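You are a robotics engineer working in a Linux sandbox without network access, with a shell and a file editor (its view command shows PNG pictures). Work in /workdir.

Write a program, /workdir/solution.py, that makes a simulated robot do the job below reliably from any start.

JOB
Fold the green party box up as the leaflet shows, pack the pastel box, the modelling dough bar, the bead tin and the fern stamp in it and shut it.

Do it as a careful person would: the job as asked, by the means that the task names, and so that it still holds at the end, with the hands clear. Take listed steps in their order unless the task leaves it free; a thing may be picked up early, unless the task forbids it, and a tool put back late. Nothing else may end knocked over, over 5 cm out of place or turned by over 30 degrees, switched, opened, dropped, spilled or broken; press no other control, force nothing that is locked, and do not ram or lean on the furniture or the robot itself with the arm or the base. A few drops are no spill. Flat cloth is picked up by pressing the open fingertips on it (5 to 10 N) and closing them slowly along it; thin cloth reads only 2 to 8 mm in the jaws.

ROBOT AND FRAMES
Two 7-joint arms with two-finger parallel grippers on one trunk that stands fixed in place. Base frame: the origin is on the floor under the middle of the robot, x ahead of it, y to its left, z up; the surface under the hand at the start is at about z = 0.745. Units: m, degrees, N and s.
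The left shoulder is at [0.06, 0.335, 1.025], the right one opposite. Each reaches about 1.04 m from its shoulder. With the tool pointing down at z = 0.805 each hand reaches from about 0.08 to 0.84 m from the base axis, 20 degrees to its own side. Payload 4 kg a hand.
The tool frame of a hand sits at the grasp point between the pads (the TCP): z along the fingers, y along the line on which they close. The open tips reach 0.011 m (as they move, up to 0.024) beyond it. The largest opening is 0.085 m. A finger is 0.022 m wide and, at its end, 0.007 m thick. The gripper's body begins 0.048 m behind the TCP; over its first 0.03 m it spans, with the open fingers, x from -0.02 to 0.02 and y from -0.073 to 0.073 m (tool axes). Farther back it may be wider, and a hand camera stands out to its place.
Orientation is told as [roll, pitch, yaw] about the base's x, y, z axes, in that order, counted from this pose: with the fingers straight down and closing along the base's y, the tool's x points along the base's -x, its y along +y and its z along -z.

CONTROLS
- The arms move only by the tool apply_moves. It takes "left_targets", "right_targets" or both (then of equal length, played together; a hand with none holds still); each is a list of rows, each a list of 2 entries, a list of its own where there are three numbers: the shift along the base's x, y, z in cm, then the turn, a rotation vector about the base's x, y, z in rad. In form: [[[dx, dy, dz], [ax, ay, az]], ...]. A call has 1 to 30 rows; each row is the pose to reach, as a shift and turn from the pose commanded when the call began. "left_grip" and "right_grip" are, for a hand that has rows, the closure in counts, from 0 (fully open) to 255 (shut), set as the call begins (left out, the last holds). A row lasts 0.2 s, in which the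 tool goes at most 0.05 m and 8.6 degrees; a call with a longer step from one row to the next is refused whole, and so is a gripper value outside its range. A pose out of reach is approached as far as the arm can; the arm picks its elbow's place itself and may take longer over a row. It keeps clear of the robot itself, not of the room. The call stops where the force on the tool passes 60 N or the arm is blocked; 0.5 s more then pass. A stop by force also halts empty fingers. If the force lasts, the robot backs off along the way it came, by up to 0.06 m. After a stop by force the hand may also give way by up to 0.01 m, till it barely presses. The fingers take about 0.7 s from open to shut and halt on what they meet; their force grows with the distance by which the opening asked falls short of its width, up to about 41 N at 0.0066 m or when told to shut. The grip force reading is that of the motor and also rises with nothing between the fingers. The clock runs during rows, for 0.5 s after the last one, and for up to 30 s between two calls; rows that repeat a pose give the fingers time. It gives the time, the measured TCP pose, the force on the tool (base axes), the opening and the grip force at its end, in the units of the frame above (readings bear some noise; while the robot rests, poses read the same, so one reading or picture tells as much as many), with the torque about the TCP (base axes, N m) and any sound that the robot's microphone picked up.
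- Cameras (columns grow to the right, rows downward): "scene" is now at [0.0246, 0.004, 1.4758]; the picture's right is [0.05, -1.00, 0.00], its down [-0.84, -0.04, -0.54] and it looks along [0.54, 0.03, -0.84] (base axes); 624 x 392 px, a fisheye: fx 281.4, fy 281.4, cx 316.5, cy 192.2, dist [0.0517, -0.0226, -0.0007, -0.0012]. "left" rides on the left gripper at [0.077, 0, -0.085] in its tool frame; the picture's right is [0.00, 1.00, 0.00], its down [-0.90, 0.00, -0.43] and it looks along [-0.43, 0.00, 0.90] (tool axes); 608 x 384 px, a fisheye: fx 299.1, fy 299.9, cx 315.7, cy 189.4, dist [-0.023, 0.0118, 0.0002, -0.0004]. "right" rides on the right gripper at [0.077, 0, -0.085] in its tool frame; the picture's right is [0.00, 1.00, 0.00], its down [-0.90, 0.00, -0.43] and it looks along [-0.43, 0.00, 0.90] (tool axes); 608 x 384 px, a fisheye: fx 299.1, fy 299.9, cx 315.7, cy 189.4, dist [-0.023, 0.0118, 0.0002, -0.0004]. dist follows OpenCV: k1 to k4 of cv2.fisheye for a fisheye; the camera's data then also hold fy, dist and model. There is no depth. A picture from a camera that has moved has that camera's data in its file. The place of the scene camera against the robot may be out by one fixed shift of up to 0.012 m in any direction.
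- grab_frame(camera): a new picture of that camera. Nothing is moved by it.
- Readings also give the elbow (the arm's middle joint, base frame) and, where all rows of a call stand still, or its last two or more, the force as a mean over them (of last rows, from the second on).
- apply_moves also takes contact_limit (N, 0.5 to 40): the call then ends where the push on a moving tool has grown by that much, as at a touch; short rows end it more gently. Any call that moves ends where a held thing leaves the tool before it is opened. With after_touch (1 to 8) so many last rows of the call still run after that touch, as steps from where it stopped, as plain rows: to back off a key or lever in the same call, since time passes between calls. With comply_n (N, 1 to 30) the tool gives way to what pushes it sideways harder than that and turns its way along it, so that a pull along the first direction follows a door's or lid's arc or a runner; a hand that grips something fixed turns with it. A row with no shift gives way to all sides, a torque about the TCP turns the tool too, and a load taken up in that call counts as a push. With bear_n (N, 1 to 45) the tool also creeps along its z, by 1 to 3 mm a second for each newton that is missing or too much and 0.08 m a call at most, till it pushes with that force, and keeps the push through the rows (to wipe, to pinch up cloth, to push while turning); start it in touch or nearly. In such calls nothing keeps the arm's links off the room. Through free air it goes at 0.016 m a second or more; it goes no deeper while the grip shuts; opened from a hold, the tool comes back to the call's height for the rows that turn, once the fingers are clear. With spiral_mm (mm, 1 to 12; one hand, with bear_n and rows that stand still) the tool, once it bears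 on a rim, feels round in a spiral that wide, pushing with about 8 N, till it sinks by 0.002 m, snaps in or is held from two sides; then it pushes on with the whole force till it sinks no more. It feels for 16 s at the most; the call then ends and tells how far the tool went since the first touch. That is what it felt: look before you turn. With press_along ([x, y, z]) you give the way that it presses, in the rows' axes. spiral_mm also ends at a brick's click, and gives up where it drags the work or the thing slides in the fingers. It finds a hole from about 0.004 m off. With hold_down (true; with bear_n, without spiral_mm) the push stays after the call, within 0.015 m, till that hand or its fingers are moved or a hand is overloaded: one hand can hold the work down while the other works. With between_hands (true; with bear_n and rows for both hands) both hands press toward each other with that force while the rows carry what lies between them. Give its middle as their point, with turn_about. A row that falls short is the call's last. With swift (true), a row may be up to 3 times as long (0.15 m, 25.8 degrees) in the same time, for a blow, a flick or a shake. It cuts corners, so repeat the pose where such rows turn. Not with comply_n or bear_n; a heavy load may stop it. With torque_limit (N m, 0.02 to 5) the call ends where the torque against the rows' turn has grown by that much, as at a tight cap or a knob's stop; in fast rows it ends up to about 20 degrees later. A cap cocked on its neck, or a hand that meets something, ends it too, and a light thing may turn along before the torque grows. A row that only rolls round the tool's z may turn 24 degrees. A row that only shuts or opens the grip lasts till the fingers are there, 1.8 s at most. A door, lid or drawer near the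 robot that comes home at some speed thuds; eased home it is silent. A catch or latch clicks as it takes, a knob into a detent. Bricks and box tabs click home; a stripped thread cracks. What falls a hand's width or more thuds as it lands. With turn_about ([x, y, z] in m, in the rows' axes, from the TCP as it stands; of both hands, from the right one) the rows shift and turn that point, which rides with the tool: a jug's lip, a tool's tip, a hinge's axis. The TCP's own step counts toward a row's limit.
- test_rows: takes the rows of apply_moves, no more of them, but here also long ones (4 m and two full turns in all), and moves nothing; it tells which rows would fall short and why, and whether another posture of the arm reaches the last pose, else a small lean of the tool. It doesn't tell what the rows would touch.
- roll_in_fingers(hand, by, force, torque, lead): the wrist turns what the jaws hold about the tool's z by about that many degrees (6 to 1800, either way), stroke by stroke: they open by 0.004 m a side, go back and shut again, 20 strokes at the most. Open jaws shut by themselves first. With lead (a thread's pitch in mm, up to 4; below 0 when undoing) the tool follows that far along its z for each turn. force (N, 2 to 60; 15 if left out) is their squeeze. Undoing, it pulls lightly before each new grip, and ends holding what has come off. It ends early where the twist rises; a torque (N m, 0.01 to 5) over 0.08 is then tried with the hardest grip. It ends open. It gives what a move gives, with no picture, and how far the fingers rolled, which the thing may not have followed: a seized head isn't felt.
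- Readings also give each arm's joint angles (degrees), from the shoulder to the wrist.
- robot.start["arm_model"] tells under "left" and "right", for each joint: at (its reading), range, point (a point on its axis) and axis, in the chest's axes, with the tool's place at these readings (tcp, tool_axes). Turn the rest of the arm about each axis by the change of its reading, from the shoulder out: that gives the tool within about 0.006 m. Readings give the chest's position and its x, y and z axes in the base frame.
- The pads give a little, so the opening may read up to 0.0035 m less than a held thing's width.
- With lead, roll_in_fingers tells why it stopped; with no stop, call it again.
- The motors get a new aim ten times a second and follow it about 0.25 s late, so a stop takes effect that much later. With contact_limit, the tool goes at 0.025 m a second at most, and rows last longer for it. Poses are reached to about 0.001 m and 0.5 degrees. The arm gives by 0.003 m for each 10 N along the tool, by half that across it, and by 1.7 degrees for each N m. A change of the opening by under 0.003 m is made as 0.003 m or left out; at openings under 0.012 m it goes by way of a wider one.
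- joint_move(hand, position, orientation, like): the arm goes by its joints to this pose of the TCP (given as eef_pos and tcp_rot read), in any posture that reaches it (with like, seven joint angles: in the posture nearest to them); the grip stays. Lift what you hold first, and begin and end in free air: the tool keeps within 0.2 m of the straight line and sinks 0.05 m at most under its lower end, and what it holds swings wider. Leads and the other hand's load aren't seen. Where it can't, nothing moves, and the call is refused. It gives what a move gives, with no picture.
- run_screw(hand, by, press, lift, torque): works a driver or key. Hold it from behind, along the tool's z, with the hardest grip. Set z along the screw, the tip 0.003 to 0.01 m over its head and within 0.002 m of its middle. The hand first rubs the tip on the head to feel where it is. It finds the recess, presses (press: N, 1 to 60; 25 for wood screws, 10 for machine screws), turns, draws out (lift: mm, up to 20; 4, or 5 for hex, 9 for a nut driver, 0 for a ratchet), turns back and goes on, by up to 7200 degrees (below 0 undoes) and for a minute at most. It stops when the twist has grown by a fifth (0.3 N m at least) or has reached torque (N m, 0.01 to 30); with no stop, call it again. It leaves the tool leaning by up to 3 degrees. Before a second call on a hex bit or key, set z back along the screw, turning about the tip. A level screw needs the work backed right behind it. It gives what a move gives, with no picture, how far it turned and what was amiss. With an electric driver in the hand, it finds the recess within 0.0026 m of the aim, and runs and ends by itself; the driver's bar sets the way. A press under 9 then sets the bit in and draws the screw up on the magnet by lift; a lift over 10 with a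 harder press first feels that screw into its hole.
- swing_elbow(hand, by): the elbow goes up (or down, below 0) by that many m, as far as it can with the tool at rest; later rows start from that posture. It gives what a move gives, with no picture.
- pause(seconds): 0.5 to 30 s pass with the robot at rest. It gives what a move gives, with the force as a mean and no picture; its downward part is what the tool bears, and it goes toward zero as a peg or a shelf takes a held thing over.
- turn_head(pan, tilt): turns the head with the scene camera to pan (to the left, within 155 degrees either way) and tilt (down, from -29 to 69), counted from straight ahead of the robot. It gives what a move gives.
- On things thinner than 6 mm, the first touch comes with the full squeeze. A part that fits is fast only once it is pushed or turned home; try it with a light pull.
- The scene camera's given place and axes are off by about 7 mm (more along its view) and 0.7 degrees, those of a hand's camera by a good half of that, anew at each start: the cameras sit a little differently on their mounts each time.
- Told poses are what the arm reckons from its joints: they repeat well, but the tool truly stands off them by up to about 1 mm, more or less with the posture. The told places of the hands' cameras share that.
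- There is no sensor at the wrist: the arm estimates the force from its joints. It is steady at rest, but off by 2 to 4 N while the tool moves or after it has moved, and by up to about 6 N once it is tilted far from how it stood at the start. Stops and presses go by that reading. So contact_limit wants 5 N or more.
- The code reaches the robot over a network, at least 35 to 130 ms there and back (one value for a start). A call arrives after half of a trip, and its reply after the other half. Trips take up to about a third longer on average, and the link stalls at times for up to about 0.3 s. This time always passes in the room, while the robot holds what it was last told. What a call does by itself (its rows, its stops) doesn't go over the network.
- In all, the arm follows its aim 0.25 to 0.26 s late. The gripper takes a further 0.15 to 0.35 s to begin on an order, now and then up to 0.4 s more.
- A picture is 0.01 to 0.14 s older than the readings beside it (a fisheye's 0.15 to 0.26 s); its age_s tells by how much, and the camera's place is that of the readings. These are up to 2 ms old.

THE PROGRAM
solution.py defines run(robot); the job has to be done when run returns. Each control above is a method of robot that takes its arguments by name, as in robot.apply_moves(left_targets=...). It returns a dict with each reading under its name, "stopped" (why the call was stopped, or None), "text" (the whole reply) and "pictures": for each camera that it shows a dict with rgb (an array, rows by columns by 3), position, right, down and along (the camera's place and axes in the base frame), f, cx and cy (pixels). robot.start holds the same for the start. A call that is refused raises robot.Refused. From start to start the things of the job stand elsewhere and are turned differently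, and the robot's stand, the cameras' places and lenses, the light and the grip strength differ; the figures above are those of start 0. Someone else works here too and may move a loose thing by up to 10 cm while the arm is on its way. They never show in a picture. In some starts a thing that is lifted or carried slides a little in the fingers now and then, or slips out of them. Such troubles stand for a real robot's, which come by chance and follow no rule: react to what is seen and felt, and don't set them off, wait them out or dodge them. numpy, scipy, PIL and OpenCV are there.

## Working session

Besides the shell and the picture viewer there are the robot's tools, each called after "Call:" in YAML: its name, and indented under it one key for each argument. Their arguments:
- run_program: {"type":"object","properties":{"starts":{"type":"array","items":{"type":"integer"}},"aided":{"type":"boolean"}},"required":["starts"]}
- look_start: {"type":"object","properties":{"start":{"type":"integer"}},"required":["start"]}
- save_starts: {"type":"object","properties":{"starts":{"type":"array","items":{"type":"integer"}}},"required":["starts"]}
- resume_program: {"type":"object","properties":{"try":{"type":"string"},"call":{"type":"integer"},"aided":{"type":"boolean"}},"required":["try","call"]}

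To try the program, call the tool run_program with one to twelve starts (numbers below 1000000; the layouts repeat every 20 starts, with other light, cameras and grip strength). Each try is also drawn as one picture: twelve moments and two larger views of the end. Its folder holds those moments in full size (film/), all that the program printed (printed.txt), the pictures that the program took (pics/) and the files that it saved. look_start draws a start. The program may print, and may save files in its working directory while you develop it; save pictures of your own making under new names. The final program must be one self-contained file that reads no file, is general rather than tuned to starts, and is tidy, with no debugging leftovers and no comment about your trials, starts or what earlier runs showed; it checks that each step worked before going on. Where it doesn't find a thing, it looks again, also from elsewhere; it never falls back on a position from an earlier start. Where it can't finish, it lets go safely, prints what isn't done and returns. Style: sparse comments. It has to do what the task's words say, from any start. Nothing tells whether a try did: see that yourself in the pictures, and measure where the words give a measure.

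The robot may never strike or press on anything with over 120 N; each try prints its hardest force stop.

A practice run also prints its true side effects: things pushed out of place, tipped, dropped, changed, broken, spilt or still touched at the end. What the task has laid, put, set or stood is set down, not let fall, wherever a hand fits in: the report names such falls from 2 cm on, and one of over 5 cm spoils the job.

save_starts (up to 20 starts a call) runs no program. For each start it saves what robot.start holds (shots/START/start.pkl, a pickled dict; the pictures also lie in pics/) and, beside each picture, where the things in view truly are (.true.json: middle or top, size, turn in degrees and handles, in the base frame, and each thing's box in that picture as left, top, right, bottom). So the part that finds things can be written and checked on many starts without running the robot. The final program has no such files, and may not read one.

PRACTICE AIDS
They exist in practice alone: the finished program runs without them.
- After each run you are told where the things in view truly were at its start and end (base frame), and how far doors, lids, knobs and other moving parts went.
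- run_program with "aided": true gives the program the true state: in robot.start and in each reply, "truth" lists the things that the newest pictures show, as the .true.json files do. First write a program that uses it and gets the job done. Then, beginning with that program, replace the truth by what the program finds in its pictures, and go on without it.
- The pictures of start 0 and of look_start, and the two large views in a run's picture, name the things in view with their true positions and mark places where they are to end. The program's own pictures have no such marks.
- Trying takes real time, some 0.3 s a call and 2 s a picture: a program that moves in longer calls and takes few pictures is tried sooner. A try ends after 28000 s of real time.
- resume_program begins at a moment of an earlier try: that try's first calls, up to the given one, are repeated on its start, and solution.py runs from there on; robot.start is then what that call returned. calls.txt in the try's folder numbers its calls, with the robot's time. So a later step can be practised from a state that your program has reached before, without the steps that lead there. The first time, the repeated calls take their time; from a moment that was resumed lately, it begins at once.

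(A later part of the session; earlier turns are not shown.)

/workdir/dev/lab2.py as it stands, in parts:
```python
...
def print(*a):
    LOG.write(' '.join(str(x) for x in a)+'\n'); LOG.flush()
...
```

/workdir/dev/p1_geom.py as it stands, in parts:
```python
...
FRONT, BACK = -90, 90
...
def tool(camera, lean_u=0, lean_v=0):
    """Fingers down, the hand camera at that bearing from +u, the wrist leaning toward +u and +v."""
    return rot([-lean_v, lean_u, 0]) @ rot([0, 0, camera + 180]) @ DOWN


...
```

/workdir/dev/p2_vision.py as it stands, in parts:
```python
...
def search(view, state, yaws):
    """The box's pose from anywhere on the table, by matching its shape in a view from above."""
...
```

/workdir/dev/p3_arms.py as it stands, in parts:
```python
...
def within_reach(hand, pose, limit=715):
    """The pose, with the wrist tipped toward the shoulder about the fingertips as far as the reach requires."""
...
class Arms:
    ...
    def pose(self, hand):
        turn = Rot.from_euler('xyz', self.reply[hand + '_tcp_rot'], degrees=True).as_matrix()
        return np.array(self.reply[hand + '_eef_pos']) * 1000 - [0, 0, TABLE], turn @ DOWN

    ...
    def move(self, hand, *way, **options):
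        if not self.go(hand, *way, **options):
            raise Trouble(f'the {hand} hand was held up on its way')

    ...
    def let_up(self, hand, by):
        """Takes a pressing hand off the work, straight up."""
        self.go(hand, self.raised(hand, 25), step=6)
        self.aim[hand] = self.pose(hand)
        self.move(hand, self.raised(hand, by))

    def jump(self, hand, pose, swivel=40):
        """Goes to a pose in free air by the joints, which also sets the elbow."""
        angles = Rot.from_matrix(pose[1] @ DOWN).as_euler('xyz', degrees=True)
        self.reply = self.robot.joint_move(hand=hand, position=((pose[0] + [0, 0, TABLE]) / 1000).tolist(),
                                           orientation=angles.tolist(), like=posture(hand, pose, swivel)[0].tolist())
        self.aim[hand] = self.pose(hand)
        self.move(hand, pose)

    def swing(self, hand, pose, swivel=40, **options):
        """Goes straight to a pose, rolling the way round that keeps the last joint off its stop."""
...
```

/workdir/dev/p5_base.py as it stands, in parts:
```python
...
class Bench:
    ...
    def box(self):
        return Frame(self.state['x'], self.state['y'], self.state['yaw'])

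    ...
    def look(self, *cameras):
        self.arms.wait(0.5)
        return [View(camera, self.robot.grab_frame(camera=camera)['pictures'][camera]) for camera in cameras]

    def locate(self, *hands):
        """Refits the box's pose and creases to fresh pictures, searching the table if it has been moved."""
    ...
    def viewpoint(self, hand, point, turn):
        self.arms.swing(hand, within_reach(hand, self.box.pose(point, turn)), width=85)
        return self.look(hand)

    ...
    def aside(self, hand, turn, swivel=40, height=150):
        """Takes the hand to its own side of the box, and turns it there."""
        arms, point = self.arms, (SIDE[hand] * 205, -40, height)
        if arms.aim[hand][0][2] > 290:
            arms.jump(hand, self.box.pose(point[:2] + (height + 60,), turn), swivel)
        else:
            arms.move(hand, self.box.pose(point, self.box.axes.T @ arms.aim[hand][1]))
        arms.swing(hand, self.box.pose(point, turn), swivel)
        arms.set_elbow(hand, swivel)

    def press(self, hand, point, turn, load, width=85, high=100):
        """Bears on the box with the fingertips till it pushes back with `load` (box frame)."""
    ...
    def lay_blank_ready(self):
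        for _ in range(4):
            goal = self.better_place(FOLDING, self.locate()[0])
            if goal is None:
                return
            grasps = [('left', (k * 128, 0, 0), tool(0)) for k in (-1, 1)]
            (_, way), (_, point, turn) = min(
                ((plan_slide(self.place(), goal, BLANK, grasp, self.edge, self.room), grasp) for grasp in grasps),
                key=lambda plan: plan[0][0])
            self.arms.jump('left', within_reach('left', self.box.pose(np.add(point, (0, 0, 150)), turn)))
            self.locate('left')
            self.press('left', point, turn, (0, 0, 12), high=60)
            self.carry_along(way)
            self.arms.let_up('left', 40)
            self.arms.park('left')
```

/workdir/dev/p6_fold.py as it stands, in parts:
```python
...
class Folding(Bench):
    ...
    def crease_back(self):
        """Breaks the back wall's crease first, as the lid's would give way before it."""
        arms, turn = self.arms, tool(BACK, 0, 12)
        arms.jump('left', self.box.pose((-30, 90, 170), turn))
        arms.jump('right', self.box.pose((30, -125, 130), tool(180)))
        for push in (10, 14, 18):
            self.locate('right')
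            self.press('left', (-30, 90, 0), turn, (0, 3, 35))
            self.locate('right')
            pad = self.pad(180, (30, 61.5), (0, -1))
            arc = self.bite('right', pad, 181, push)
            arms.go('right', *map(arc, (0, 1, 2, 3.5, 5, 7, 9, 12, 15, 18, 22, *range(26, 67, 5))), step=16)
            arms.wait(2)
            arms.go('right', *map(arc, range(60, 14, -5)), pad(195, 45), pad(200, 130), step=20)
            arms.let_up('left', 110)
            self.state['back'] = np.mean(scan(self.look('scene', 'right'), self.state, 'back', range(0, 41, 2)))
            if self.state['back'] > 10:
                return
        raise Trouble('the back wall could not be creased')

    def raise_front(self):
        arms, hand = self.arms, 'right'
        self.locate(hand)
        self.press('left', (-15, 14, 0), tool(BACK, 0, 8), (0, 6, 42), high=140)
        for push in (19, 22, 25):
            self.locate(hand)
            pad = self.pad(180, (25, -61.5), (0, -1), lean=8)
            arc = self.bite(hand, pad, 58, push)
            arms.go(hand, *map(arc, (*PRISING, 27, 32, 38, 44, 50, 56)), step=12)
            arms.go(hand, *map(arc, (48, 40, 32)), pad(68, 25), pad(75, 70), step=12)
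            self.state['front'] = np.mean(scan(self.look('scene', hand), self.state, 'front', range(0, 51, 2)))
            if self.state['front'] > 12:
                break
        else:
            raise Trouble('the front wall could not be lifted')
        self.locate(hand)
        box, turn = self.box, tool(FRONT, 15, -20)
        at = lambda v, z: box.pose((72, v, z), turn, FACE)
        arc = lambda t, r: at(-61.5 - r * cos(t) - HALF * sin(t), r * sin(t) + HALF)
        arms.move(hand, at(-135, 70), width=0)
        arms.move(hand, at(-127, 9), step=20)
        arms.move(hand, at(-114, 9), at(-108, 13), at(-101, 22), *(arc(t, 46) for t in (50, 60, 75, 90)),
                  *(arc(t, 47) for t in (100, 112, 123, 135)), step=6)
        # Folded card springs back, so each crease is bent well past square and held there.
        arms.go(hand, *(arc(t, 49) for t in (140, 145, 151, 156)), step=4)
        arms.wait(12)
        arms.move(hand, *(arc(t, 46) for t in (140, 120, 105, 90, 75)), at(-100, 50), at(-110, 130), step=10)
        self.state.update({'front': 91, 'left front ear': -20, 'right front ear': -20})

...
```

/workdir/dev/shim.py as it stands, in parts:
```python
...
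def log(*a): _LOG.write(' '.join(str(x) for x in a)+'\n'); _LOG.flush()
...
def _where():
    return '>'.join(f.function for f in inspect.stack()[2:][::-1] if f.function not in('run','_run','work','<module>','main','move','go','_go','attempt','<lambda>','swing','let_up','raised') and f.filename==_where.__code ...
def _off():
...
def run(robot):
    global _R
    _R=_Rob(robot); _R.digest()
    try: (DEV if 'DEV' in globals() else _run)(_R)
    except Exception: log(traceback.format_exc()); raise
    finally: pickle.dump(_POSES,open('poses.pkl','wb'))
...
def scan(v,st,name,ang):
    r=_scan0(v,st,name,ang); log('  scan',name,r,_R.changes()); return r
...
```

Call:
run_program:
  starts: [19,12]
  aided: true

```text
start 19: the program crashed; ended at 291 s after 186 calls; force stops 0; side effects: none; picture: runs/049_start19/film.png
truly, at the start (base frame, m): green party box middle [0.453, 0.192, 0.746], turned -84.0 degrees; pastel box middle [0.511, -0.138, 0.762], turned -13.0 degrees; green party box inside top [0.457, 0.193, 0.748], turned -84.0 degrees; modelling dough bar middle [0.599, -0.16, 0.763], turned -20.0 degrees; bead tin middle [0.483, -0.226, 0.762], turned -21.0 degrees; fern stamp middle [0.572, -0.252, 0.763], turned -10.0 degrees; green party box right back ear middle [0.555, 0.08, 0.746], turned to 0.0 degrees (shut 90.0, open 0.0); green party box back wall middle [0.543, 0.202, 0.746], turned to -0.0 degrees (shut 90.0, open 0.0); green party box right outer wall middle [0.467, 0.065, 0.746], turned to 0.0 degrees (shut 90.0, open 0.0); green party box right wall top middle [0.471, 0.032, 0.746], turned to 0.0 degrees (shut 90.0, open 0.0); green party box right lid wing middle [0.645, 0.104, 0.746], turned to 0.0 degrees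 (shut 90.0, open 0.0); green party box lid middle [0.632, 0.212, 0.746], turned to -0.0 degrees (shut 90.0, open 0.0); green party box right inner wall middle [0.474, 0.0, 0.746], turned to 0.0 degrees (shut 90.0, open 0.0); green party box right front ear middle [0.377, 0.061, 0.746], turned to -0.0 degrees (shut 90.0, open 0.0); green party box front wall middle [0.363, 0.182, 0.746], turned to 0.0 degrees (shut 90.0, open 0.0); green party box left back ear middle [0.528, 0.324, 0.746], turned to 0.0 degrees (shut 90.0, open 0.0)
truly, at the end (base frame, m): green party box middle [0.472, 0.191, 0.767], turned -84.0 degrees; pastel box middle [0.511, -0.138, 0.762], turned -13.0 degrees; green party box inside top [0.476, 0.191, 0.767], turned -84.0 degrees; modelling dough bar middle [0.599, -0.16, 0.763], turned -20.0 degrees; bead tin middle [0.483, -0.226, 0.762], turned -21.0 degrees; fern stamp middle [0.572, -0.252, 0.763], turned -10.0 degrees; green party box front wall middle [0.386, 0.181, 0.797], turned to 0.1 degrees (shut 90.0, open 0.0); green party box back wall middle [0.559, 0.2, 0.747], turned to 18.8 degrees (shut 90.0, open 0.0); green party box right front ear middle [0.401, 0.06, 0.796], turned to -0.0 degrees (shut 90.0, open 0.0); green party box left back ear middle [0.544, 0.322, 0.747], turned to 0.4 degrees (shut 90.0, open 0.0); green party box left outer wall middle [0.457, 0.318, 0.767], turned to 0.7 degrees (shut 90.0, open 0.0); green party box lid middle [0.648, 0.21, 0.747], turned to 0.4 degrees (shut 90.0, open 0.0); green party box left front ear middle [0.374, 0.303, 0.796], turned to 0.0 degrees (shut 90.0, open 0.0); green party box left lid wing middle [0.637, 0.319, 0.747], turned to 0.4 degrees (shut 90.0, open 0.0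); green party box left wall top middle [0.454, 0.35, 0.768], turned to 0.2 degrees (shut 90.0, open 0.0); green party box right back ear middle [0.571, 0.079, 0.747], turned to 0.1 degrees (shut 90.0, open 0.0)
truly, parts that move: green party box right back ear turns from 90 (shut) to 0 (open) degrees: 0 at the start, -1 to 0.1 on the way, 0.1 at the end; green party box back wall turns from 90 (shut) to 0 (open) degrees: -0 at the start, -0 to 60.8 on the way, 18.8 at the end; green party box right outer wall turns from 90 (shut) to 0 (open) degrees: 0 at the start, 0 to 1.2 on the way, 0.7 at the end; green party box right wall top turns from 90 (shut) to 0 (open) degrees: 0 at the start, 0 to 0 on the way, -0 at the end; green party box right lid wing turns from 90 (shut) to 0 (open) degrees: 0 at the start, 0 to 0.2 on the way, 0.1 at the end; green party box lid turns from 90 (shut) to 0 (open) degrees: -0 at the start, -0 to 2.9 on the way, 0.4 at the end; green party box right inner wall turns from 90 (shut) to 0 (open) degrees: 0 at the start, 0 to 0 on the way, -0 at the end; green party box right front ear turns from 90 (shut) to 0 (open) degrees: -0 at the start, -0 to -0 on the way, -0 at the end
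Traceback (most recent call last):
  File "solution.py", line 946, in run
    try: (DEV if 'DEV' in globals() else _run)(_R)
         ~~~~~~~~~~~~~~~~~~~~~~~~~~~~~~~~~~~~~^^^^
  File "solution.py", line 894, in run
    Job(robot).work()
    ~~~~~~~~~~~~~~~^^
  File "solution.py", line 890, in work
    self.fold_tray()
    ~~~~~~~~~~~~~~^^
  File "solution.py", line 867, in fold_tray
    self.crease_back()
    ~~~~~~~~~~~~~~~~^^
  File "solution.py", line 712, in crease_back
    raise Trouble('the back wall could not be creased')
<run_path>.Trouble: the back wall could not be creased

start 12: the program crashed; ended at 285 s after 188 calls; force stops 0; side effects: none; picture: runs/049_start12/film.png
truly, at the start (base frame, m): green party box middle [0.413, 0.293, 0.746], turned 1.0 degrees; pastel box middle [0.531, -0.136, 0.762], turned -169.0 degrees; green party box inside top [0.413, 0.297, 0.748], turned 1.0 degrees; modelling dough bar middle [0.442, -0.153, 0.763], turned -176.0 degrees; bead tin middle [0.52, -0.044, 0.762], turned -177.0 degrees; fern stamp middle [0.428, -0.058, 0.763], turned -166.0 degrees; green party box right wall top middle [0.574, 0.295, 0.746], turned to 0.0 degrees (shut 90.0, open 0.0); green party box right back ear middle [0.534, 0.384, 0.746], turned to 0.0 degrees (shut 90.0, open 0.0); green party box right outer wall middle [0.541, 0.295, 0.746], turned to 0.0 degrees (shut 90.0, open 0.0); green party box right inner wall middle [0.606, 0.296, 0.746], turned to 0.0 degrees (shut 90.0, open 0.0); party favours board middle [0.481, -0.088, 0.749], turned -172.0 degrees; green party box right lid wing middle [0.519, 0.476, 0.746], turned to 0.0 degrees (shut 90.0, open 0.0); green party box right front ear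 middle [0.537, 0.205, 0.746], turned to -0.0 degrees (shut 90.0, open 0.0); green party box back wall middle [0.412, 0.384, 0.746], turned to -0.0 degrees (shut 90.0, open 0.0); party box leaflet middle [0.827, 0.334, 0.878], turned -86.0 degrees; green party box lid middle [0.41, 0.473, 0.746], turned to 0.0 degrees (shut 90.0, open 0.0)
truly, at the end (base frame, m): green party box middle [0.428, 0.258, 0.767], turned -95.0 degrees; pastel box middle [0.531, -0.136, 0.762], turned -169.0 degrees; green party box inside top [0.432, 0.258, 0.768], turned -95.0 degrees; modelling dough bar middle [0.442, -0.153, 0.763], turned -176.0 degrees; bead tin middle [0.52, -0.044, 0.762], turned -177.0 degrees; fern stamp middle [0.428, -0.058, 0.763], turned -166.0 degrees; green party box front wall middle [0.343, 0.265, 0.798], turned to -0.0 degrees (shut 90.0, open 0.0); green party box right front ear middle [0.333, 0.143, 0.798], turned to 0.0 degrees (shut 90.0, open 0.0); green party box back wall middle [0.515, 0.251, 0.747], turned to 19.3 degrees (shut 90.0, open 0.0); green party box left back ear middle [0.524, 0.373, 0.747], turned to 0.4 degrees (shut 90.0, open 0.0); green party box left outer wall middle [0.439, 0.386, 0.768], turned to 0.7 degrees (shut 90.0, open 0.0); green party box lid middle [0.604, 0.243, 0.747], turned to 0.4 degrees (shut 90.0, open 0.0); green party box left front ear middle [0.354, 0.387, 0.798], turned to 0.0 degrees (shut 90.0, open 0.0); green party box left lid wing middle [0.614, 0.352, 0.747], turned to 0.4 degrees (shut 90.0, open 0.0); green party box left wall top middle [0.441, 0.419, 0.768], turned to 0.3 degrees (shut 90.0, open 0.0); green party box right back ear middle [0.503, 0.129, 0.747], turned to 0.1 degrees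 (shut 90.0, open 0.0)
truly, parts that move: green party box right wall top turns from 90 (shut) to 0 (open) degrees: 0 at the start, 0 to 0.5 on the way, 0.5 at the end; green party box right back ear turns from 90 (shut) to 0 (open) degrees: 0 at the start, -1 to 0.1 on the way, 0.1 at the end; green party box right outer wall turns from 90 (shut) to 0 (open) degrees: 0 at the start, 0 to 1.1 on the way, 0.7 at the end; green party box right inner wall turns from 90 (shut) to 0 (open) degrees: 0 at the start, 0 to 0 on the way, -0 at the end; green party box right lid wing turns from 90 (shut) to 0 (open) degrees: 0 at the start, 0 to 0.2 on the way, 0.1 at the end; green party box right front ear turns from 90 (shut) to 0 (open) degrees: -0 at the start, -0 to 0.1 on the way, 0 at the end; green party box back wall turns from 90 (shut) to 0 (open) degrees: -0 at the start, -0 to 61.7 on the way, 19.3 at the end; green party box lid turns from 90 (shut) to 0 (open) degrees: 0 at the start, 0 to 1.6 on the way, 0.4 at the end
Traceback (most recent call last):
  File "solution.py", line 946, in run
    try: (DEV if 'DEV' in globals() else _run)(_R)
         ~~~~~~~~~~~~~~~~~~~~~~~~~~~~~~~~~~~~~^^^^
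  File "solution.py", line 894, in run
    Job(robot).work()
    ~~~~~~~~~~~~~~~^^
  File "solution.py", line 890, in work
    self.fold_tray()
    ~~~~~~~~~~~~~~^^
  File "solution.py", line 867, in fold_tray
    self.crease_back()
    ~~~~~~~~~~~~~~~~^^
  File "solution.py", line 712, in crease_back
    raise Trouble('the back wall could not be creased')
<run_path>.Trouble: the back wall could not be creased
```

```bash
cd /workdir && cut -c1-210 runs/049_start12/log.txt | head -90
```

```text
1 find_blank>park L (568 345 269) F(2 0 -0) w85 d(413,293,1.1)  sw-27 n594 q[24, 33, 47, 74, -23, 83, -159] 
3 find_blank>park>jump L (290 620 313) F(2 1 0) w85 d(413,293,1.1)   
4 find_blank>park R (521 -154 269) F(-1 0 -1) w85 d(413,293,1.1)   
6 find_blank>park>jump R (290 -620 313) F(0 -1 0) w85 d(413,293,1.1)   
12 calibrate_left>calibrate>viewpoint L (1 115 282) F(2 2 2) w85 d(-9,-4,0.7)   
15 calibrate_left>calibrate>viewpoint L (61 54 213) F(2 2 0) w85 d(-9,-4,0.7)   
18 calibrate_left>calibrate>viewpoint L (-10 -4 253) F(3 1 3) w85 d(-9,-4,0.7)   
  cal ['left', 'left', 'left'] 0.99 [412.5 293.6   1.1   0.4   0.1  -0.1  -3.4  -0.6  -2.4] (413.0, 293.0, np.float64(1.1166102705400818), 0)
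  cal ['scene'] 1.00 [0.  0.1 0.7 1.7 6.2 9.8] (413.0, 293.0, np.float64(1.1166102705400818), 0)
21 calibrate_left>calibrate>park L (-10 -4 269) F(3 2 -1) w85 d(-9,-4,0.7)   
23 calibrate_left>calibrate>park>jump L (-130 324 313) F(1 0 0) w85 d(-9,-4,0.7)   
25 LOCATE 1.00 [412.5 293.6   1.1] d(1,-1,0.0) sd [0.4 0.3 0.1]  | 
  plan [412.5 293.6   1.1] -> [ 410.  260. -100.] edge 230.0 margins [20.  41.4 23.8]
27 lay_blank_ready>jump L (128 1 163) F(2 1 2) w85 d(1,-1,0.0)   
30 LOCATE left 0.98 [412.6 292.8   1.1] d(0,0,0.0) sd [0.2 0.1 0.1]  | 
31 lay_blank_ready>press L (128 1 14) F(1 1 3) w85 d(0,0,0.1)   
32 lay_blank_ready>press L (128 0 3) F(1 0 6) w85 d(0,0,0.1)   
33 lay_blank_ready>press L (128 0 3) F(0 1 9) w86 d(0,0,0.1)   
34 lay_blank_ready>press L (128 0 2) F(-1 0 13) w86 d(0,0,0.1)   
37 lay_blank_ready>carry_along L (-23 -158 2) F(6 1 14) w87 d(-45,-57,-54.2)   
39 lay_blank_ready L (128 -0 21) F(-2 -0 -1) w85 d(32,-38,46.3)   
40 lay_blank_ready L (128 1 62) F(-1 0 2) w85 d(32,-38,46.3)   
41 lay_blank_ready>park L (128 -0 270) F(-3 2 -1) w85 d(32,-38,46.3)   
43 lay_blank_ready>park>jump L (-333 -180 313) F(-2 1 1) w85 d(32,-38,46.2)   
45 LOCATE 1.00 [367.2 236.2 -53.3] d(1,-1,-0.5) sd [0.4 0.4 0.1]  | 
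  plan [367.2 236.2 -53.3] -> [ 410.  260. -100.] edge 230.0 margins [20.  41.4 23.8]
47 lay_blank_ready>jump L (128 0 163) F(0 3 3) w85 d(1,-1,-0.4)   
50 LOCATE left 0.96 [366.6 235.4 -53.4] d(1,0,-0.3) sd [0.1 0.2 0.1]  | 
51 lay_blank_ready>press L (128 -1 14) F(-2 2 1) w85 d(1,0,-0.3)   
52 lay_blank_ready>press L (128 0 3) F(-2 1 7) w86 d(1,0,-0.3)   
53 lay_blank_ready>press L (128 0 2) F(-2 1 9) w86 d(1,0,-0.3)   
54 lay_blank_ready>carry_along L (96 -42 3) F(-0 3 8) w86 d(-9,11,-14.5)   
55 lay_blank_ready L (128 -0 24) F(0 2 0) w85 d(18,-37,31.8)   
56 lay_blank_ready L (127 -0 65) F(-1 -0 1) w85 d(18,-37,31.8)   
57 lay_blank_ready>park L (129 -0 269) F(-2 1 0) w85 d(18,-37,31.8)   
59 lay_blank_ready>park>jump L (-334 -181 313) F(-2 2 1) w85 d(18,-37,31.8)   
61 LOCATE 1.00 [369.5 250.1 -67.8] d(1,0,-0.4) sd [0.4 0.4 0.1]  | 
  plan [369.5 250.1 -67.8] -> [ 410.  260. -100.] edge 230.0 margins [20.  41.4 23.8]
63 lay_blank_ready>jump L (-129 0 163) F(1 2 2) w85 d(1,0,-0.5)   
66 LOCATE left 0.98 [369.1 250.7 -67.8] d(2,0,-0.5) sd [0.2 0.2 0.1]  | 
67 lay_blank_ready>press L (-129 -0 13) F(-1 2 1) w85 d(2,0,-0.5)   
68 lay_blank_ready>press L (-129 0 2) F(-1 2 12) w86 d(2,0,-0.5)   
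69 lay_blank_ready>carry_along L (-103 109 2) F(-1 -1 9) w86 d(3,32,-18.9)   
70 lay_blank_ready L (-129 1 25) F(-2 3 0) w85 d(2,-10,13.3)   
71 lay_blank_ready L (-129 -1 65) F(-1 2 1) w85 d(2,-10,13.3)   
72 lay_blank_ready>park L (-129 -1 268) F(-1 2 0) w85 d(2,-10,13.3)   
74 lay_blank_ready>park>jump L (-333 -181 313) F(-1 1 -1) w85 d(2,-10,13.2)   
76 LOCATE 1.00 [400.2 261.3 -86.4] d(1,-0,-0.3) sd [0.3 0.4 0.1]  | 
  plan [400.2 261.3 -86.4] -> [ 410.  260. -100.] edge 230.0 margins [20.  41.4 23.8]
78 lay_blank_ready>jump L (-128 0 163) F(-1 1 1) w85 d(1,-0,-0.2)   
81 LOCATE left 0.98 [400.1 261.8 -86.4] d(2,-0,-0.2) sd [0.2 0.2 0.1]  | 
82 lay_blank_ready>press L (-128 -0 14) F(-1 2 2) w85 d(2,-0,-0.2)   
83 lay_blank_ready>press L (-128 -0 2) F(-2 1 12) w86 d(2,-0,-0.2)   
84 lay_blank_ready>carry_along L (-122 39 2) F(-1 -1 8) w86 d(3,10,-9.9)   
85 lay_blank_ready L (-128 0 26) F(-0 0 1) w85 d(1,0,3.7)   
86 lay_blank_ready L (-128 -1 65) F(-0 1 -0) w85 d(1,0,3.7)   
87 lay_blank_ready>park L (-128 -0 269) F(-1 0 -1) w85 d(1,0,3.7)   
89 lay_blank_ready>park>jump L (-334 -180 313) F(-2 1 1) w85 d(1,0,3.8)   
92 calibrate_right>calibrate>viewpoint R (111 50 202) F(2 -0 -2) w85 d(1,0,3.7)  sw-53 n634 q[-107, -53, -115, 61, -51, 87, -121] 
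96 calibrate_right>calibrate>viewpoint R (43 -9 173) F(1 1 -0) w85 d(1,0,3.7)  sw-23 n604 q[-112, -43, -150, 71, -32, 60, 136] 
99 calibrate_right>calibrate>viewpoint R (64 40 232) F(0 0 0) w85 d(1,0,3.7)  sw-34 n596 q[-109, -41, -132, 72, -49, 67, 61] 
  cal ['right', 'right', 'right'] 0.98 [410.1 258.2 -95.8  -0.4  -0.3   0.6  -2.6  -1.5   0.2] (410.0, 259.0, np.float64(-96.25514380943244), 0)
  cal ['scene'] 1.00 [ 0.1  0.2  0.9  4.7  4.6 10.9] (410.0, 259.0, np.float64(-96.25514380943244), 0)
102 calibrate_right>calibrate>park R (65 40 269) F(1 0 0) w85 d(1,0,3.7)  sw-34 n613 q[-110, -39, -133, 68, -46, 71, 57] 
104 calibrate_right>calibrate>park>jump R (887 35 313) F(0 2 0) w85 d(1,0,3.8)   
106 fold_tray>crease_back>jump L (-29 92 183) F(-1 1 1) w85 d(-1,-0,-0.5)   
108 fold_tray>crease_back>jump R (30 -126 144) F(2 1 -0) w85 d(-1,-0,-0.5)   
111 LOCATE right 0.98 [408.8 259.3 -95.8] d(0,1,-0.5) sd [0.1 0.2 0.1]  | 
112 fold_tray>crease_back>press L (-29 89 14) F(-1 1 2) w85 d(0,1,-0.5)   
113 fold_tray>crease_back>press L (-29 90 5) F(-1 -3 13) w86 d(0,1,-0.5)   
114 fold_tray>crease_back>press L (-29 90 4) F(-2 -6 22) w86 d(0,1,-0.5)   
115 fold_tray>crease_back>press L (-29 90 4) F(-1 -1 28) w86 d(0,1,-0.5)   
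116 fold_tray>crease_back>press L (-29 90 4) F(-1 1 33) w86 d(0,1,-0.5)   
117 fold_tray>crease_back>press L (-29 90 4) F(-0 3 34) w86 d(0,1,-0.5)   
120 LOCATE right 0.98 [408.8 259.3 -95.8] d(0,1,-0.5) sd [0.1 0.2 0.1]  | 
121 fold_tray>crease_back>bite R (31 -106 12) F(1 2 -0) w42 d(0,1,-0.5)   
122 fold_tray>crease_back>bite R (30 -107 3) F(1 -0 4) w42 d(0,1,-0.5)   
123 fold_tray>crease_back>bite R (30 -107 3) F(1 -0 5) w42 d(0,1,-0.5)   
124 fold_tray>crease_back>bite R (30 -98 3) F(1 -6 2) w43 d(0,1,-0.5)   
125 fold_tray>crease_back>bite R (30 -97 3) F(2 -8 3) w44 d(0,1,-0.5)   
126 fold_tray>crease_back>bite R (30 -97 3) F(2 -9 2) w44 d(0,1,-0.5)   
127 fold_tray>crease_back R (31 7 168) F(4 -6 6) w44 d(1,33,-0.4) TILT61 B=60 F=11 lo=3  
129 fold_tray>crease_back R (31 -118 133) F(2 2 -0) w42 d(1,4,-0.4) TILT18 B=18 F=0  
130 fold_tray>crease_back L (-31 81 12) F(-2 2 1) w85 d(0,-1,-0.4) TILT20   
131 fold_tray>crease_back L (-30 82 122) F(1 3 2) w85 d(0,-1,-0.4) TILT20   
  scan back (0.0, 0.0) 
137 LOCATE right 0.56 [403.  259.8 -95.6] d(0,5,-0.6) TILT20 sd [0.3 0.5 0.1]  | 
138 fold_tray>crease_back>press L (-29 90 14) F(-2 1 3) w85 d(0,5,-0.6) TILT20   
139 fold_tray>crease_back>press L (-29 90 4) F(-2 -1 14) w86 d(0,5,-0.6) TILT20   
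140 fold_tray>crease_back>press L (-29 90 4) F(-2 -3 21) w86 d(0,5,-0.6) TILT20   
```

```bash
cd /workdir && python3 - <<'E'
s=open('dev/p6_fold.py').read()
s=s.replace("""            arms.let_up('left', 110)
            self.state['back'] = np.mean(scan(self.look('scene', 'right'), self.state, 'back', range(0, 41, 2)))
            if self.state['back'] > 10:
                return
""","""            arms.let_up('left', 60)
            self.press('left', (-15, 14, 0), tool(BACK, 0, 8), (0, 6, 42), high=70)
            self.state['back'] = np.mean(scan(self.look('scene', 'left'), self.state, 'back', range(0, 41, 2)))
            if self.state['back'] > 10:
                return
            self.state['back'] = 0
            arms.let_up('left', 110)
""")
s=s.replace("""        self.locate(hand)
        self.press('left', (-15, 14, 0), tool(BACK, 0, 8), (0, 6, 42), high=140)
""","")
s=s.replace("""            self.locate('right')
            self.press('left', (-30, 90, 0), turn, (0, 3, 35))
""","""            self.locate()
            self.press('left', (-30, 90, 0), turn, (0, 3, 35))
""")
open('dev/p6_fold.py','w').write(s)
s=open('dev/p5_base.py').read()
s=s.replace("""        self.arms.swing(hand, within_reach(hand, self.box.pose(point, turn)), width=85)
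""","""        self.arms.jump(hand, within_reach(hand, self.box.pose(point, turn)))
""")
s=s.replace("""        if arms.aim[hand][0][2] > 290:
            arms.jump(hand, self.box.pose(point[:2] + (height + 60,), turn), swivel)
        else:
            arms.move(hand, self.box.pose(point, self.box.axes.T @ arms.aim[hand][1]))
""","""        arms.move(hand, self.box.pose(point, self.box.axes.T @ arms.aim[hand][1]))
""")
s=s.replace("self.press('left', point, turn, (0, 0, 12), high=60)","self.press('left', point, turn, (0, 0, 28), high=60)")
open('dev/p5_base.py','w').write(s)
E
sed -i 's/^    except Exception: log(traceback.format_exc()); raise/    except Exception: log(traceback.format_exc()[-600:]); builtins.print("FAILED",traceback.format_exc()[-150:])/' dev/shim.py
sed -i "s/'let_up','raised')/'let_up','raised','fold_tray','calibrate_left','calibrate_right')/" dev/shim.py
./B
```

```text
972 solution.py
```

Call:
run_program:
  starts: [19,12]
  aided: true

```text
start 19: the program ran to its end; ended at 658 s after 363 calls; force stops 0; side effects: none; picture: runs/050_start19/film.png
truly, at the start (base frame, m): green party box middle [0.453, 0.192, 0.746], turned -84.0 degrees; pastel box middle [0.511, -0.138, 0.762], turned -13.0 degrees; green party box inside top [0.457, 0.193, 0.748], turned -84.0 degrees; modelling dough bar middle [0.599, -0.16, 0.763], turned -20.0 degrees; bead tin middle [0.483, -0.226, 0.762], turned -21.0 degrees; fern stamp middle [0.572, -0.252, 0.763], turned -10.0 degrees; green party box right back ear middle [0.555, 0.08, 0.746], turned to 0.0 degrees (shut 90.0, open 0.0); green party box back wall middle [0.543, 0.202, 0.746], turned to -0.0 degrees (shut 90.0, open 0.0); green party box right outer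 wall middle [0.467, 0.065, 0.746], turned to 0.0 degrees (shut 90.0, open 0.0); green party box right wall top middle [0.471, 0.032, 0.746], turned to 0.0 degrees (shut 90.0, open 0.0); green party box right lid wing middle [0.645, 0.104, 0.746], turned to 0.0 degrees (shut 90.0, open 0.0); green party box lid middle [0.632, 0.212, 0.746], turned to -0.0 degrees (shut 90.0, open 0.0); green party box right inner wall middle [0.474, 0.0, 0.746], turned to 0.0 degrees (shut 90.0, open 0.0); green party box right front ear middle [0.377, 0.061, 0.746], turned to -0.0 degrees (shut 90.0, open 0.0); green party box front wall middle [0.363, 0.182, 0.746], turned to 0.0 degrees (shut 90.0, open 0.0); green party box left back ear middle [0.528, 0.324, 0.746], turned to 0.0 degrees (shut 90.0, open 0.0)
truly, at the end (base frame, m): green party box middle [0.449, 0.194, 0.747], turned -89.0 degrees; pastel box middle [0.511, -0.138, 0.762], turned -13.0 degrees; green party box inside top [0.453, 0.194, 0.748], turned -89.0 degrees; modelling dough bar middle [0.599, -0.16, 0.763], turned -20.0 degrees; bead tin middle [0.483, -0.226, 0.762], turned -21.0 degrees; fern stamp middle [0.572, -0.252, 0.763], turned -10.0 degrees; green party box right wall top middle [0.45, 0.099, 0.806], turned to 85.5 degrees (shut 90.0, open 0.0); green party box right lid wing middle [0.514, 0.086, 0.867], turned to 0.4 degrees (shut 90.0, open 0.0); green party box right inner wall middle [0.45, 0.103, 0.777], turned to 93.8 degrees (shut 90.0, open 0.0); green party box right outer wall middle [0.451, 0.095, 0.776], turned to 89.5 degrees (shut 90.0, open 0.0); green party box right back ear middle [0.485, 0.1, 0.775], turned to 89.5 degrees (shut 90.0, open 0.0); green party box right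 front ear middle [0.416, 0.098, 0.775], turned to 89.5 degrees (shut 90.0, open 0.0); green party box lid middle [0.512, 0.195, 0.865], turned to 0.3 degrees (shut 90.0, open 0.0); green party box back wall middle [0.511, 0.195, 0.776], turned to 88.9 degrees (shut 90.0, open 0.0); green party box tuck flap middle [0.513, 0.195, 0.951], turned to 0.8 degrees (shut 90.0, open 0.0); green party box front wall middle [0.387, 0.193, 0.776], turned to 89.0 degrees (shut 90.0, open 0.0)
truly, parts that move: green party box right back ear turns from 90 (shut) to 0 (open) degrees: 0 at the start, -35.3 to 160.7 on the way, 89.5 at the end; green party box back wall turns from 90 (shut) to 0 (open) degrees: -0 at the start, -0 to 149.9 on the way, 88.9 at the end; green party box right outer wall turns from 90 (shut) to 0 (open) degrees: 0 at the start, -0.1 to 90.4 on the way, 89.5 at the end; green party box right wall top turns from 90 (shut) to 0 (open) degrees: 0 at the start, -0.4 to 98.4 on the way, 85.5 at the end; green party box right lid wing turns from 90 (shut) to 0 (open) degrees: 0 at the start, 0 to 0.5 on the way, 0.4 at the end; green party box lid turns from 90 (shut) to 0 (open) degrees: -0 at the start, -0.6 to 7.4 on the way, 0.3 at the end; green party box right inner wall turns from 90 (shut) to 0 (open) degrees: 0 at the start, 0 to 110.7 on the way, 93.8 at the end; green party box right front ear turns from 90 (shut) to 0 (open) degrees: -0 at the start, -42.1 to 160.8 on the way, 89.5 at the end

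start 12: the program ran to its end; ended at 562 s after 299 calls; force stops 0; side effects: none; picture: runs/050_start12/film.png
truly, at the start (base frame, m): green party box middle [0.413, 0.293, 0.746], turned 1.0 degrees; pastel box middle [0.531, -0.136, 0.762], turned -169.0 degrees; green party box inside top [0.413, 0.297, 0.748], turned 1.0 degrees; modelling dough bar middle [0.442, -0.153, 0.763], turned -176.0 degrees; bead tin middle [0.52, -0.044, 0.762], turned -177.0 degrees; fern stamp middle [0.428, -0.058, 0.763], turned -166.0 degrees; green party box right wall top middle [0.574, 0.295, 0.746], turned to 0.0 degrees (shut 90.0, open 0.0); green party box right back ear middle [0.534, 0.384, 0.746], turned to 0.0 degrees (shut 90.0, open 0.0); green party box right outer wall middle [0.541, 0.295, 0.746], turned to 0.0 degrees (shut 90.0, open 0.0); green party box right inner wall middle [0.606, 0.296, 0.746], turned to 0.0 degrees (shut 90.0, open 0.0); party favours board middle [0.481, -0.088, 0.749], turned -172.0 degrees; green party box right lid wing middle [0.519, 0.476, 0.746], turned to 0.0 degrees (shut 90.0, open 0.0); green party box right front ear middle [0.537, 0.205, 0.746], turned to -0.0 degrees (shut 90.0, open 0.0); green party box back wall middle [0.412, 0.384, 0.746], turned to -0.0 degrees (shut 90.0, open 0.0); party box leaflet middle [0.827, 0.334, 0.878], turned -86.0 degrees; green party box lid middle [0.41, 0.473, 0.746], turned to 0.0 degrees (shut 90.0, open 0.0)
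truly, at the end (base frame, m): green party box middle [0.407, 0.259, 0.746], turned -99.0 degrees; pastel box middle [0.531, -0.136, 0.762], turned -169.0 degrees; green party box inside top [0.411, 0.258, 0.748], turned -99.0 degrees; modelling dough bar middle [0.442, -0.153, 0.763], turned -176.0 degrees; bead tin middle [0.52, -0.044, 0.762], turned -177.0 degrees; fern stamp middle [0.428, -0.058, 0.763], turned -166.0 degrees; green party box left wall top middle [0.428, 0.384, 0.802], turned to 24.1 degrees (shut 90.0, open 0.0); green party box left inner wall middle [0.424, 0.359, 0.818], turned to 68.3 degrees (shut 90.0, open 0.0); green party box right lid wing middle [0.45, 0.154, 0.86], turned to 62.6 degrees (shut 90.0, open 0.0); green party box left lid wing middle [0.482, 0.347, 0.86], turned to 55.8 degrees (shut 90.0, open 0.0); green party box right inner wall middle [0.377, 0.068, 0.749], turned to 1.0 degrees (shut 90.0, open 0.0); green party box right front ear middle [0.356, 0.168, 0.777], turned to 83.9 degrees (shut 90.0, open 0.0); green party box left front ear middle [0.387, 0.361, 0.777], turned to 85.2 degrees (shut 90.0, open 0.0); green party box right wall top middle [0.382, 0.1, 0.747], turned to 0.9 degrees (shut 90.0, open 0.0); green party box left outer wall middle [0.425, 0.37, 0.772], turned to 60.9 degrees (shut 90.0, open 0.0); green party box right back ear middle [0.438, 0.153, 0.783], turned to 80.4 degrees (shut 90.0, open 0.0)
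truly, parts that move: green party box right wall top turns from 90 (shut) to 0 (open) degrees: 0 at the start, -0.4 to 1.4 on the way, 0.9 at the end; green party box right back ear turns from 90 (shut) to 0 (open) degrees: 0 at the start, -27.8 to 157.5 on the way, 80.4 at the end; green party box right outer wall turns from 90 (shut) to 0 (open) degrees: 0 at the start, -2.3 to 2 on the way, 0.8 at the end; green party box right inner wall turns from 90 (shut) to 0 (open) degrees: 0 at the start, 0 to 1.2 on the way, 1 at the end; green party box right lid wing turns from 90 (shut) to 0 (open) degrees: 0 at the start, 0 to 116.5 on the way, 62.6 at the end; green party box right front ear turns from 90 (shut) to 0 (open) degrees: -0 at the start, -44.6 to 163 on the way, 83.9 at the end; green party box back wall turns from 90 (shut) to 0 (open) degrees: -0 at the start, -0 to 147.9 on the way, 67.9 at the end; green party box lid turns from 90 (shut) to 0 (open) degrees: 0 at the start, -0.6 to 76.4 on the way, 27.9 at the end
FAILED solution.py", line 404, in move
    raise Trouble(f'the {hand} hand was held up on its way')
<run_path>.Trouble: the left hand was held up on its way
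```

```bash
cd /workdir && cat > V <<'E'
#!/bin/bash
# ./V run [from] [to]: condensed log
python3 - "$@" <<'P'
import sys,re,glob
d=sorted(glob.glob(f'/workdir/runs/*{sys.argv[1]}'))[-1]; a=int(sys.argv[2]) if len(sys.argv)>2 else 0; b=int(sys.argv[3]) if len(sys.argv)>3 else 9999
L=[l.rstrip() for l in open(d+'/log.txt')]; n=0; prev=None; pd=None
for i,l in enumerate(L):
    m=re.match(r'(\d+) (\S*)',l)
    if m: n=int(m[1])
    if not a<=n<=b: continue
    plain=m and re.search(r'd\([^)]*\)\s*$',l)
    nxt=re.match(r'(\d+) (\S*)',L[i+1]) if i+1<len(L) else None
    if plain and (re.search('park|jump|viewpoint|aside',m[2]) or (nxt and nxt[2]==m[2] and re.search('press|bite',m[2]))): continue
    if m and m[2]!='LOCATE':
        if m[2]==prev: l=l.replace(m[2],'.',1)
        prev=m[2]; k=re.search(r'd\([^)]*\)',l)
        if k and k[0]==pd: l=l.replace(k[0],'')
        if k: pd=k[0]
    print(re.sub(r'np.float64|\s+(?= )','',re.sub(r'(\.\d)\d{3,}',r'\1',l))[:200])
P
E
chmod +x V; ./V 050_start12 25
```

```text
28 LOCATE 1.00 [412.4 293.5 1. ] d(1,-1,0.1) sd [0.4 0.3 0.1] |
 plan [412.4 293.5 1. ] -> [ 410. 260. -100.] edge 230.0 margins [20. 41.4 23.8]
33 LOCATE left 0.98 [412.6 292.9 1. ] d(0,0,0.1) sd [0.2 0.1 0. ] |
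38 lay_blank_ready>press L (128 1 2) F(2 3 27) w86 d(0,0,0.1)
40 lay_blank_ready>carry_along L (-17 -156 1) F(12 4 27) w86 d(-3,-33,-74.1)
42 lay_blank_ready L (124 1 13) F(-1 1 2) w85 d(1,-5,26.2)
43 . L (125 0 53) F(-2 2 1) w85 
48 LOCATE 1.00 [404.6 261.2 -73.8] d(1,0,-0.1) sd [0.4 0.4 0.1] |
 plan [404.6 261.2 -73.8] -> [ 410. 260. -100.] edge 230.0 margins [20. 41.4 23.8]
53 LOCATE left 0.98 [404.3 261.5 -73.8] d(2,0,0.0) sd [0.2 0.2 0.1] |
57 lay_blank_ready>press L (-128 1 2) F(-0 -0 27) w86 d(2,0,0.0)
58 lay_blank_ready>carry_along L (-113 58 1) F(-4 -9 25) w87 d(3,3,-22.4)
60 lay_blank_ready L (-129 -0 18) F(-0 2 2) w85 d(1,0,3.5)
61 . L (-130 -1 57) F(-1 1 0) w85 
66 LOCATE 1.00 [409.2 260.2 -96.5] d(1,1,-0.2) sd [0.3 0.4 0.1] |
 plan [409.2 260.2 -96.5] -> [ 410. 260. -100.] edge 230.0 margins [20. 41.4 23.8]
71 LOCATE left 0.98 [408.9 260.6 -96.5] d(1,1,-0.0) sd [0.2 0.2 0.1] |
75 lay_blank_ready>press L (-129 0 2) F(-0 -0 27) w86 d(1,1,-0.0)
76 lay_blank_ready>carry_along L (-129 6 1) F(0 -6 25) w87 d(2,-1,-1.6)
78 lay_blank_ready L (-131 -0 18) F(-2 1 0) w85 d(1,-1,1.3)
79 . L (-130 -1 57) F(-1 1 0) w85 
84 LOCATE 1.00 [408.6 260.2 -98.5] d(1,1,-0.3) sd [0.3 0.4 0.1] |
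 plan [408.6 260.2 -98.5] -> None edge 230.0 margins [14.4 41.4 17.5]
88 calibrate>viewpoint>jump R (111 50 203) F(1 1 -1) w85 d(1,1,-0.2) sw37 n637 q[30, 49, -46, 61, 32, 78, -168]
 cal ['right', 'right', 'right'] 0.97 [408.6 258.4 -98.1 -0.4 -0.3 0.6 -2.6 -1.5 0.5] (409.0, 259.0, (-98.7), 0)
 cal ['scene'] 1.00 [ 0.1 0.2 0.9 4.5 5.3 11.2] (409.0, 259.0, (-98.7), 0)
107 LOCATE 0.95 [408.5 258.4 -98.1] d(-1,0,-0.6) sd [0.4 0.5 0.1] |
113 crease_back>press L (-30 90 4) F(-1 -0 36) w86 d(-1,0,-0.6)
116 LOCATE right 0.96 [407.3 260. -98.1] d(1,2,-0.6) sd [0.1 0.2 0.1] |
121 crease_back>bite R (30 -97 3) F(2 -8 4) w43 d(1,2,-0.6)
122 crease_back R (31 8 167) F(5 -4 5) w43 d(2,35,-0.0) TILT63 B=62 F=8 lo=2
124 . R (29 -117 131) F(2 0 1) w42 d(1,5,-0.3) TILT18 B=18 F=0
125 . L (-28 87 12) F(-1 2 1) w85 d(2,2,-0.6) TILT20
126 . L (-28 86 73) F(1 2 -0) w85 TILT20
127 crease_back>press L (-15 13 13) F(-1 3 2) w85 d(1,-2,-0.6) B=22
132 . L (-14 13 3) F(-2 9 42) w86 
 scan back (22.0, 28.0)
138 LOCATE right 0.97 [403.8 259.5 -98.2] d(0,1,-0.5) sd [0.1 0.2 0.1] back=22 |
144 raise_front>bite R (24 -97 4) F(3 -16 3) w44 d(0,1,-0.5)
145 raise_front R (24 -76 48) F(5 -12 8) w44 F=50
146 . R (24 -115 73) F(2 2 -1) w42 F=22
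 scan front (18.0, 24.0)
152 LOCATE right 0.97 [404.2 259.2 -98.2] d(0,1,-0.5) sd [0.3 0.4 0.1] front=21 back=21 |
153 . R (71 -144 66) F(0 2 -0) w0 
154 . R (71 -137 5) F(0 1 0) w0 
156 . R (71 -41 32) F(2 -1 2) w0 F=134 lo=0
157 . R (71 -34 24) F(7 -10 12) w0 F=146 lfe=-24 rfe=-24
160 . R (71 -119 126) F(1 3 -0) w0 d(0,1,-0.3) F=90
171 raise_back>hold_side_panel>press R (194 -10 2) F(5 -4 36) w85 
172 raise_back L (-17 6 10) F(-0 1 -1) w85 d(-1,1,-0.3)
173 . L (-18 6 140) F(-1 -0 1) w85 
176 LOCATE right 0.88 [403.4 258.3 -98.2] d(-2,1,-0.3) sd [0.3 0.2 0.1] front=92 back=22 lfe=-20 rfe=-23 |
177 . L (54 300 54) F(-1 2 -0) w0 d(-2,1,-0.2)
179 . L (55 76 70) F(-1 -0 7) w0 d(-2,1,-0.3) B=62 L=76
181 . L (55 92 51) F(-2 6 19) w0 d(-2,1,-0.2) B=70 L=43
182 . L (54 42 36) F(-0 4 4) w0 d(-2,1,-0.3) B=133 F=82 L=36
183 . L (54 36 30) F(-2 10 20) w0 d(-2,0,0.1) B=142 F=77 L=24 rbe=-9
185 . L (55 135 107) F(1 1 0) w0 B=93 L=32 rbe=-13
186 . L (-206 130 151) F(0 3 0) w0 lbe=-13
194 LOCATE left 0.51 [403.3 261.7 -97.9] d(2,1,-0.1) sd [0.3 0.3 0.1] front=91 back=94 lid=1 lbe=-18 lfe=-22 rbe=-23 rfe=-24 |
195 fold_ears>fold_ear L (-115 113 14) F(-1 2 -0) w0 d(2,1,-0.2)
197 . L (-73 16 14) F(-3 3 -2) w0 B=78 lbe=122 lw=73
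198 . L (-53 38 15) F(-6 1 3) w0 d(1,2,-0.2) TILT2 B=73 F=86 lbe=157 lw=120
199 . L (-134 -3 93) F(-0 0 1) w0 d(1,2,-0.5) lbe=81 lw=49
200 . L (-119 -109 16) F(-1 0 2) w0 d(1,2,-0.6) sw-8 n280 q[1, 28, 19, 139, 155, -19, 38]
201 . L (-76 -14 16) F(-4 3 0) w0 F=90 lfe=128 lw=93 sw-2 n324 q[-7, 31, 5, 130, 143, -20, 44]
202 . L (-53 -33 17) F(-2 3 1) w0 TILT2 F=86 lfe=162 lw=118 sw-4 n323 q[0, 30, 10, 130, 146, -24, 38]
203 . L (-136 3 96) F(-1 2 1) w0 d(1,2,-0.5) lfe=84 lw=64 sw-5 n383 q[-8, 22, 14, 119, 156, -40, 38]
204 hold_side_panel>aside L (-205 -40 151) F(-2 2 -0) w0 d(1,2,-0.4) sw-6 n407 q[-17, 17, 19, 114, 161, -52, 46]
206 . L (-205 -40 151) F(-1 1 1) w0 sw-39 n437 q[18, 36, 73, 110, 140, -74, -161]
214 hold_side_panel>press L (-194 -7 2) F(-1 -3 38) w86 d(1,2,-0.5)
215 R (200 -8 8) F(1 0 -0) w85 
.216 R (200 -9 118) F(1 0 -1) w85 
222 LOCATE right 0.63 [404.5 259.4 -98.1] d(-1,0,-0.2) sd [0.2 0.3 0.1] front=91 back=94 lid=0 lbe=85 lfe=85 rbe=-23 rfe=-24 |
223 fold_ears>fold_ear R (116 113 13) F(1 -0 1) w0 d(-1,0,-0.3)
225 . R (73 17 14) F(2 1 -0) w0 TILT1 B=77 rbe=124 rw=73
226 . R (52 38 15) F(5 1 1) w0 d(-1,2,0.1) TILT2 B=74 lo=2 rbe=158 rw=116
227 . R (134 -4 94) F(0 1 -0) w0 lo=0 rbe=81 rw=46
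228 . R (118 -109 16) F(1 0 1) w0 
229 . R (76 -15 17) F(3 1 1) w0 F=91 rfe=129 rw=92
230 . R (53 -34 17) F(2 1 -0) w0 TILT2 F=88 rfe=163 rw=116
231 . R (136 3 96) F(1 1 -1) w0 rfe=84 rw=63
232 square_walls R (70 -102 42) F(2 -1 1) w0 
233 . R (70 -72 43) F(0 -2 1) w0 
234 . R (125 126 136) F(1 -1 1) w0 
235 . R (125 70 135) F(-0 0 0) w0 
236 . R (190 0 135) F(1 1 1) w0 
244 hold_base>press R (38 0 5) F(2 1 26) w0 
245 L (-194 -9 12) F(0 3 1) w85 
.246 L (-193 -9 122) F(-1 0 0) w85 
252 roll_side L (-199 -0 122) F(-0 1 2) w42 
255 LOCATE left 0.67 [407.7 261.4 -97.8] d(1,-0,-0.3) sd [0.2 0.3 0.1] front=90 back=96 lid=1 lbe=85 lfe=85 rbe=85 rfe=85 |
260 roll_side>bite L (-197 -0 3) F(-11 1 4) w44 d(1,-0,-0.3)
261 roll_side L (-176 -0 48) F(-9 -1 6) w44 li=38 lt=13
262 . L (-207 -1 8) F(-2 0 2) w42 li=15 lt=1
 scan left inner (6.0, 18.0)
266 . L (-92 -1 114) F(-2 1 2) w42 li=29 lo=65 lt=10
267 . L (-162 -1 77) F(1 2 2) w42 li=18 lo=35 lt=3
268 . L (-227 -0 119) F(-1 0 1) w42 li=16 sw65 n469 q[-71, 60, -83, 100, 50, 76, 166]
269 . L (-233 -1 54) F(1 1 2) w25 sw81 n504 q[-74, 79, -87, 92, 54, 83, 173]
270 . L (-113 0 76) F(-5 1 5) w25 lbe=88 lfe=89 lo=86 lw=94
271 . L (-105 0 76) F(-9 0 9) w26 lbe=91 lfe=93 li=11 lo=91 lw=118
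272 . L (-95 0 70) F(-5 1 8) w27 lfe=98 li=20 lt=8 lw=128
273 . L (-91 0 61) F(-4 3 7) w28 lw=119
274 . L (-90 -0 55) F(-6 2 11) w29 lfe=100 lw=125
275 . L (-90 0 52) F(-4 1 12) w30 B=61 lbe=94 lfe=105 li=28 lt=13
276 . L (-87 0 44) F(-4 3 8) w34 F=85 lbe=98 lfe=118 li=32 lt=32 lw=72
277 . L (-85 0 33) F(-7 1 9) w41 lfe=103 li=56 lt=36 lw=89
278 . L (-86 0 28) F(-12 -0 18) w39 lfe=136 li=81 lo=93 lt=23 lw=114
279 . L (-89 1 28) F(-9 1 19) w36 lbe=93 lfe=97 li=90 lt=19 lw=118
280 . L (-90 1 28) F(-3 2 16) w35 lbe=91 lfe=90 li=92 lo=90
281 . L (-91 1 29) F(-1 0 16) w35 
282 roll_side>grip L (-91 1 29) F(-1 1 15) w35 
284 . L (-91 1 28) F(2 -2 20) w36 d(2,-0,-0.7) li=89 lt=22 lw=113
285 roll_side L (-94 -0 90) F(0 1 1) w32 d(2,-0,-1.4) lbe=81 lfe=86 li=60 lo=66 lt=20 lw=60
286 . L (-94 0 84) F(0 -0 2) w0 li=64
287 . L (-94 1 68) F(-0 2 8) w0 li=80 lo=61 lt=28
288 . L (-94 1 67) F(-0 -2 24) w0 
289 . L (-94 1 67) F(-0 -2 26) w0 
290 . L (-94 0 81) F(0 2 -0) w0 li=68 lt=24 lw=56
291 . L (-94 0 102) F(-2 0 -1) w0 B=68
292 R (40 -3 29) F(2 1 -0) w0 sw74 n575 q[30, 76, -79, 78, 88, 77, 64] !!FAIL
.293 R (41 -3 120) F(1 1 -1) w0 d(2,-0,-1.3) L=28
299 hold_base>aside L (-204 -41 151) F(-1 1 2) w0 sw113 n410 q[-62, 84, -125, 112, 70, 117, 175] !!FAIL
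hold_base(OTHER[hand])
 ~~~~~~~~~~~~~~^^^^^^^^^^^^^
 File "solution.py", line 811, in hold_base
 self.aside(hand, turn)
 ~~~~~~~~~~^^^^^^^^^^^^
 File "solution.py", line 609, in aside
 arms.swing(hand, self.box.pose(point, turn), swivel)
 ~~~~~~~~~~^^^^^^^^^^^^^^^^^^^^^^^^^^^^^^^^^^^^^^^^^^
 File "solution.py", line 438, in swing
 self.move(hand, *way, step=41, **options)
 ~~~~~~~~~^^^^^^^^^^^^^^^^^^^^^^^^^^^^^^^^
 File "solution.py", line 404, in move
 raise Trouble(f'the {hand} hand was held up on its way')
<run_path>.Trouble: the left hand was held up on its way
```

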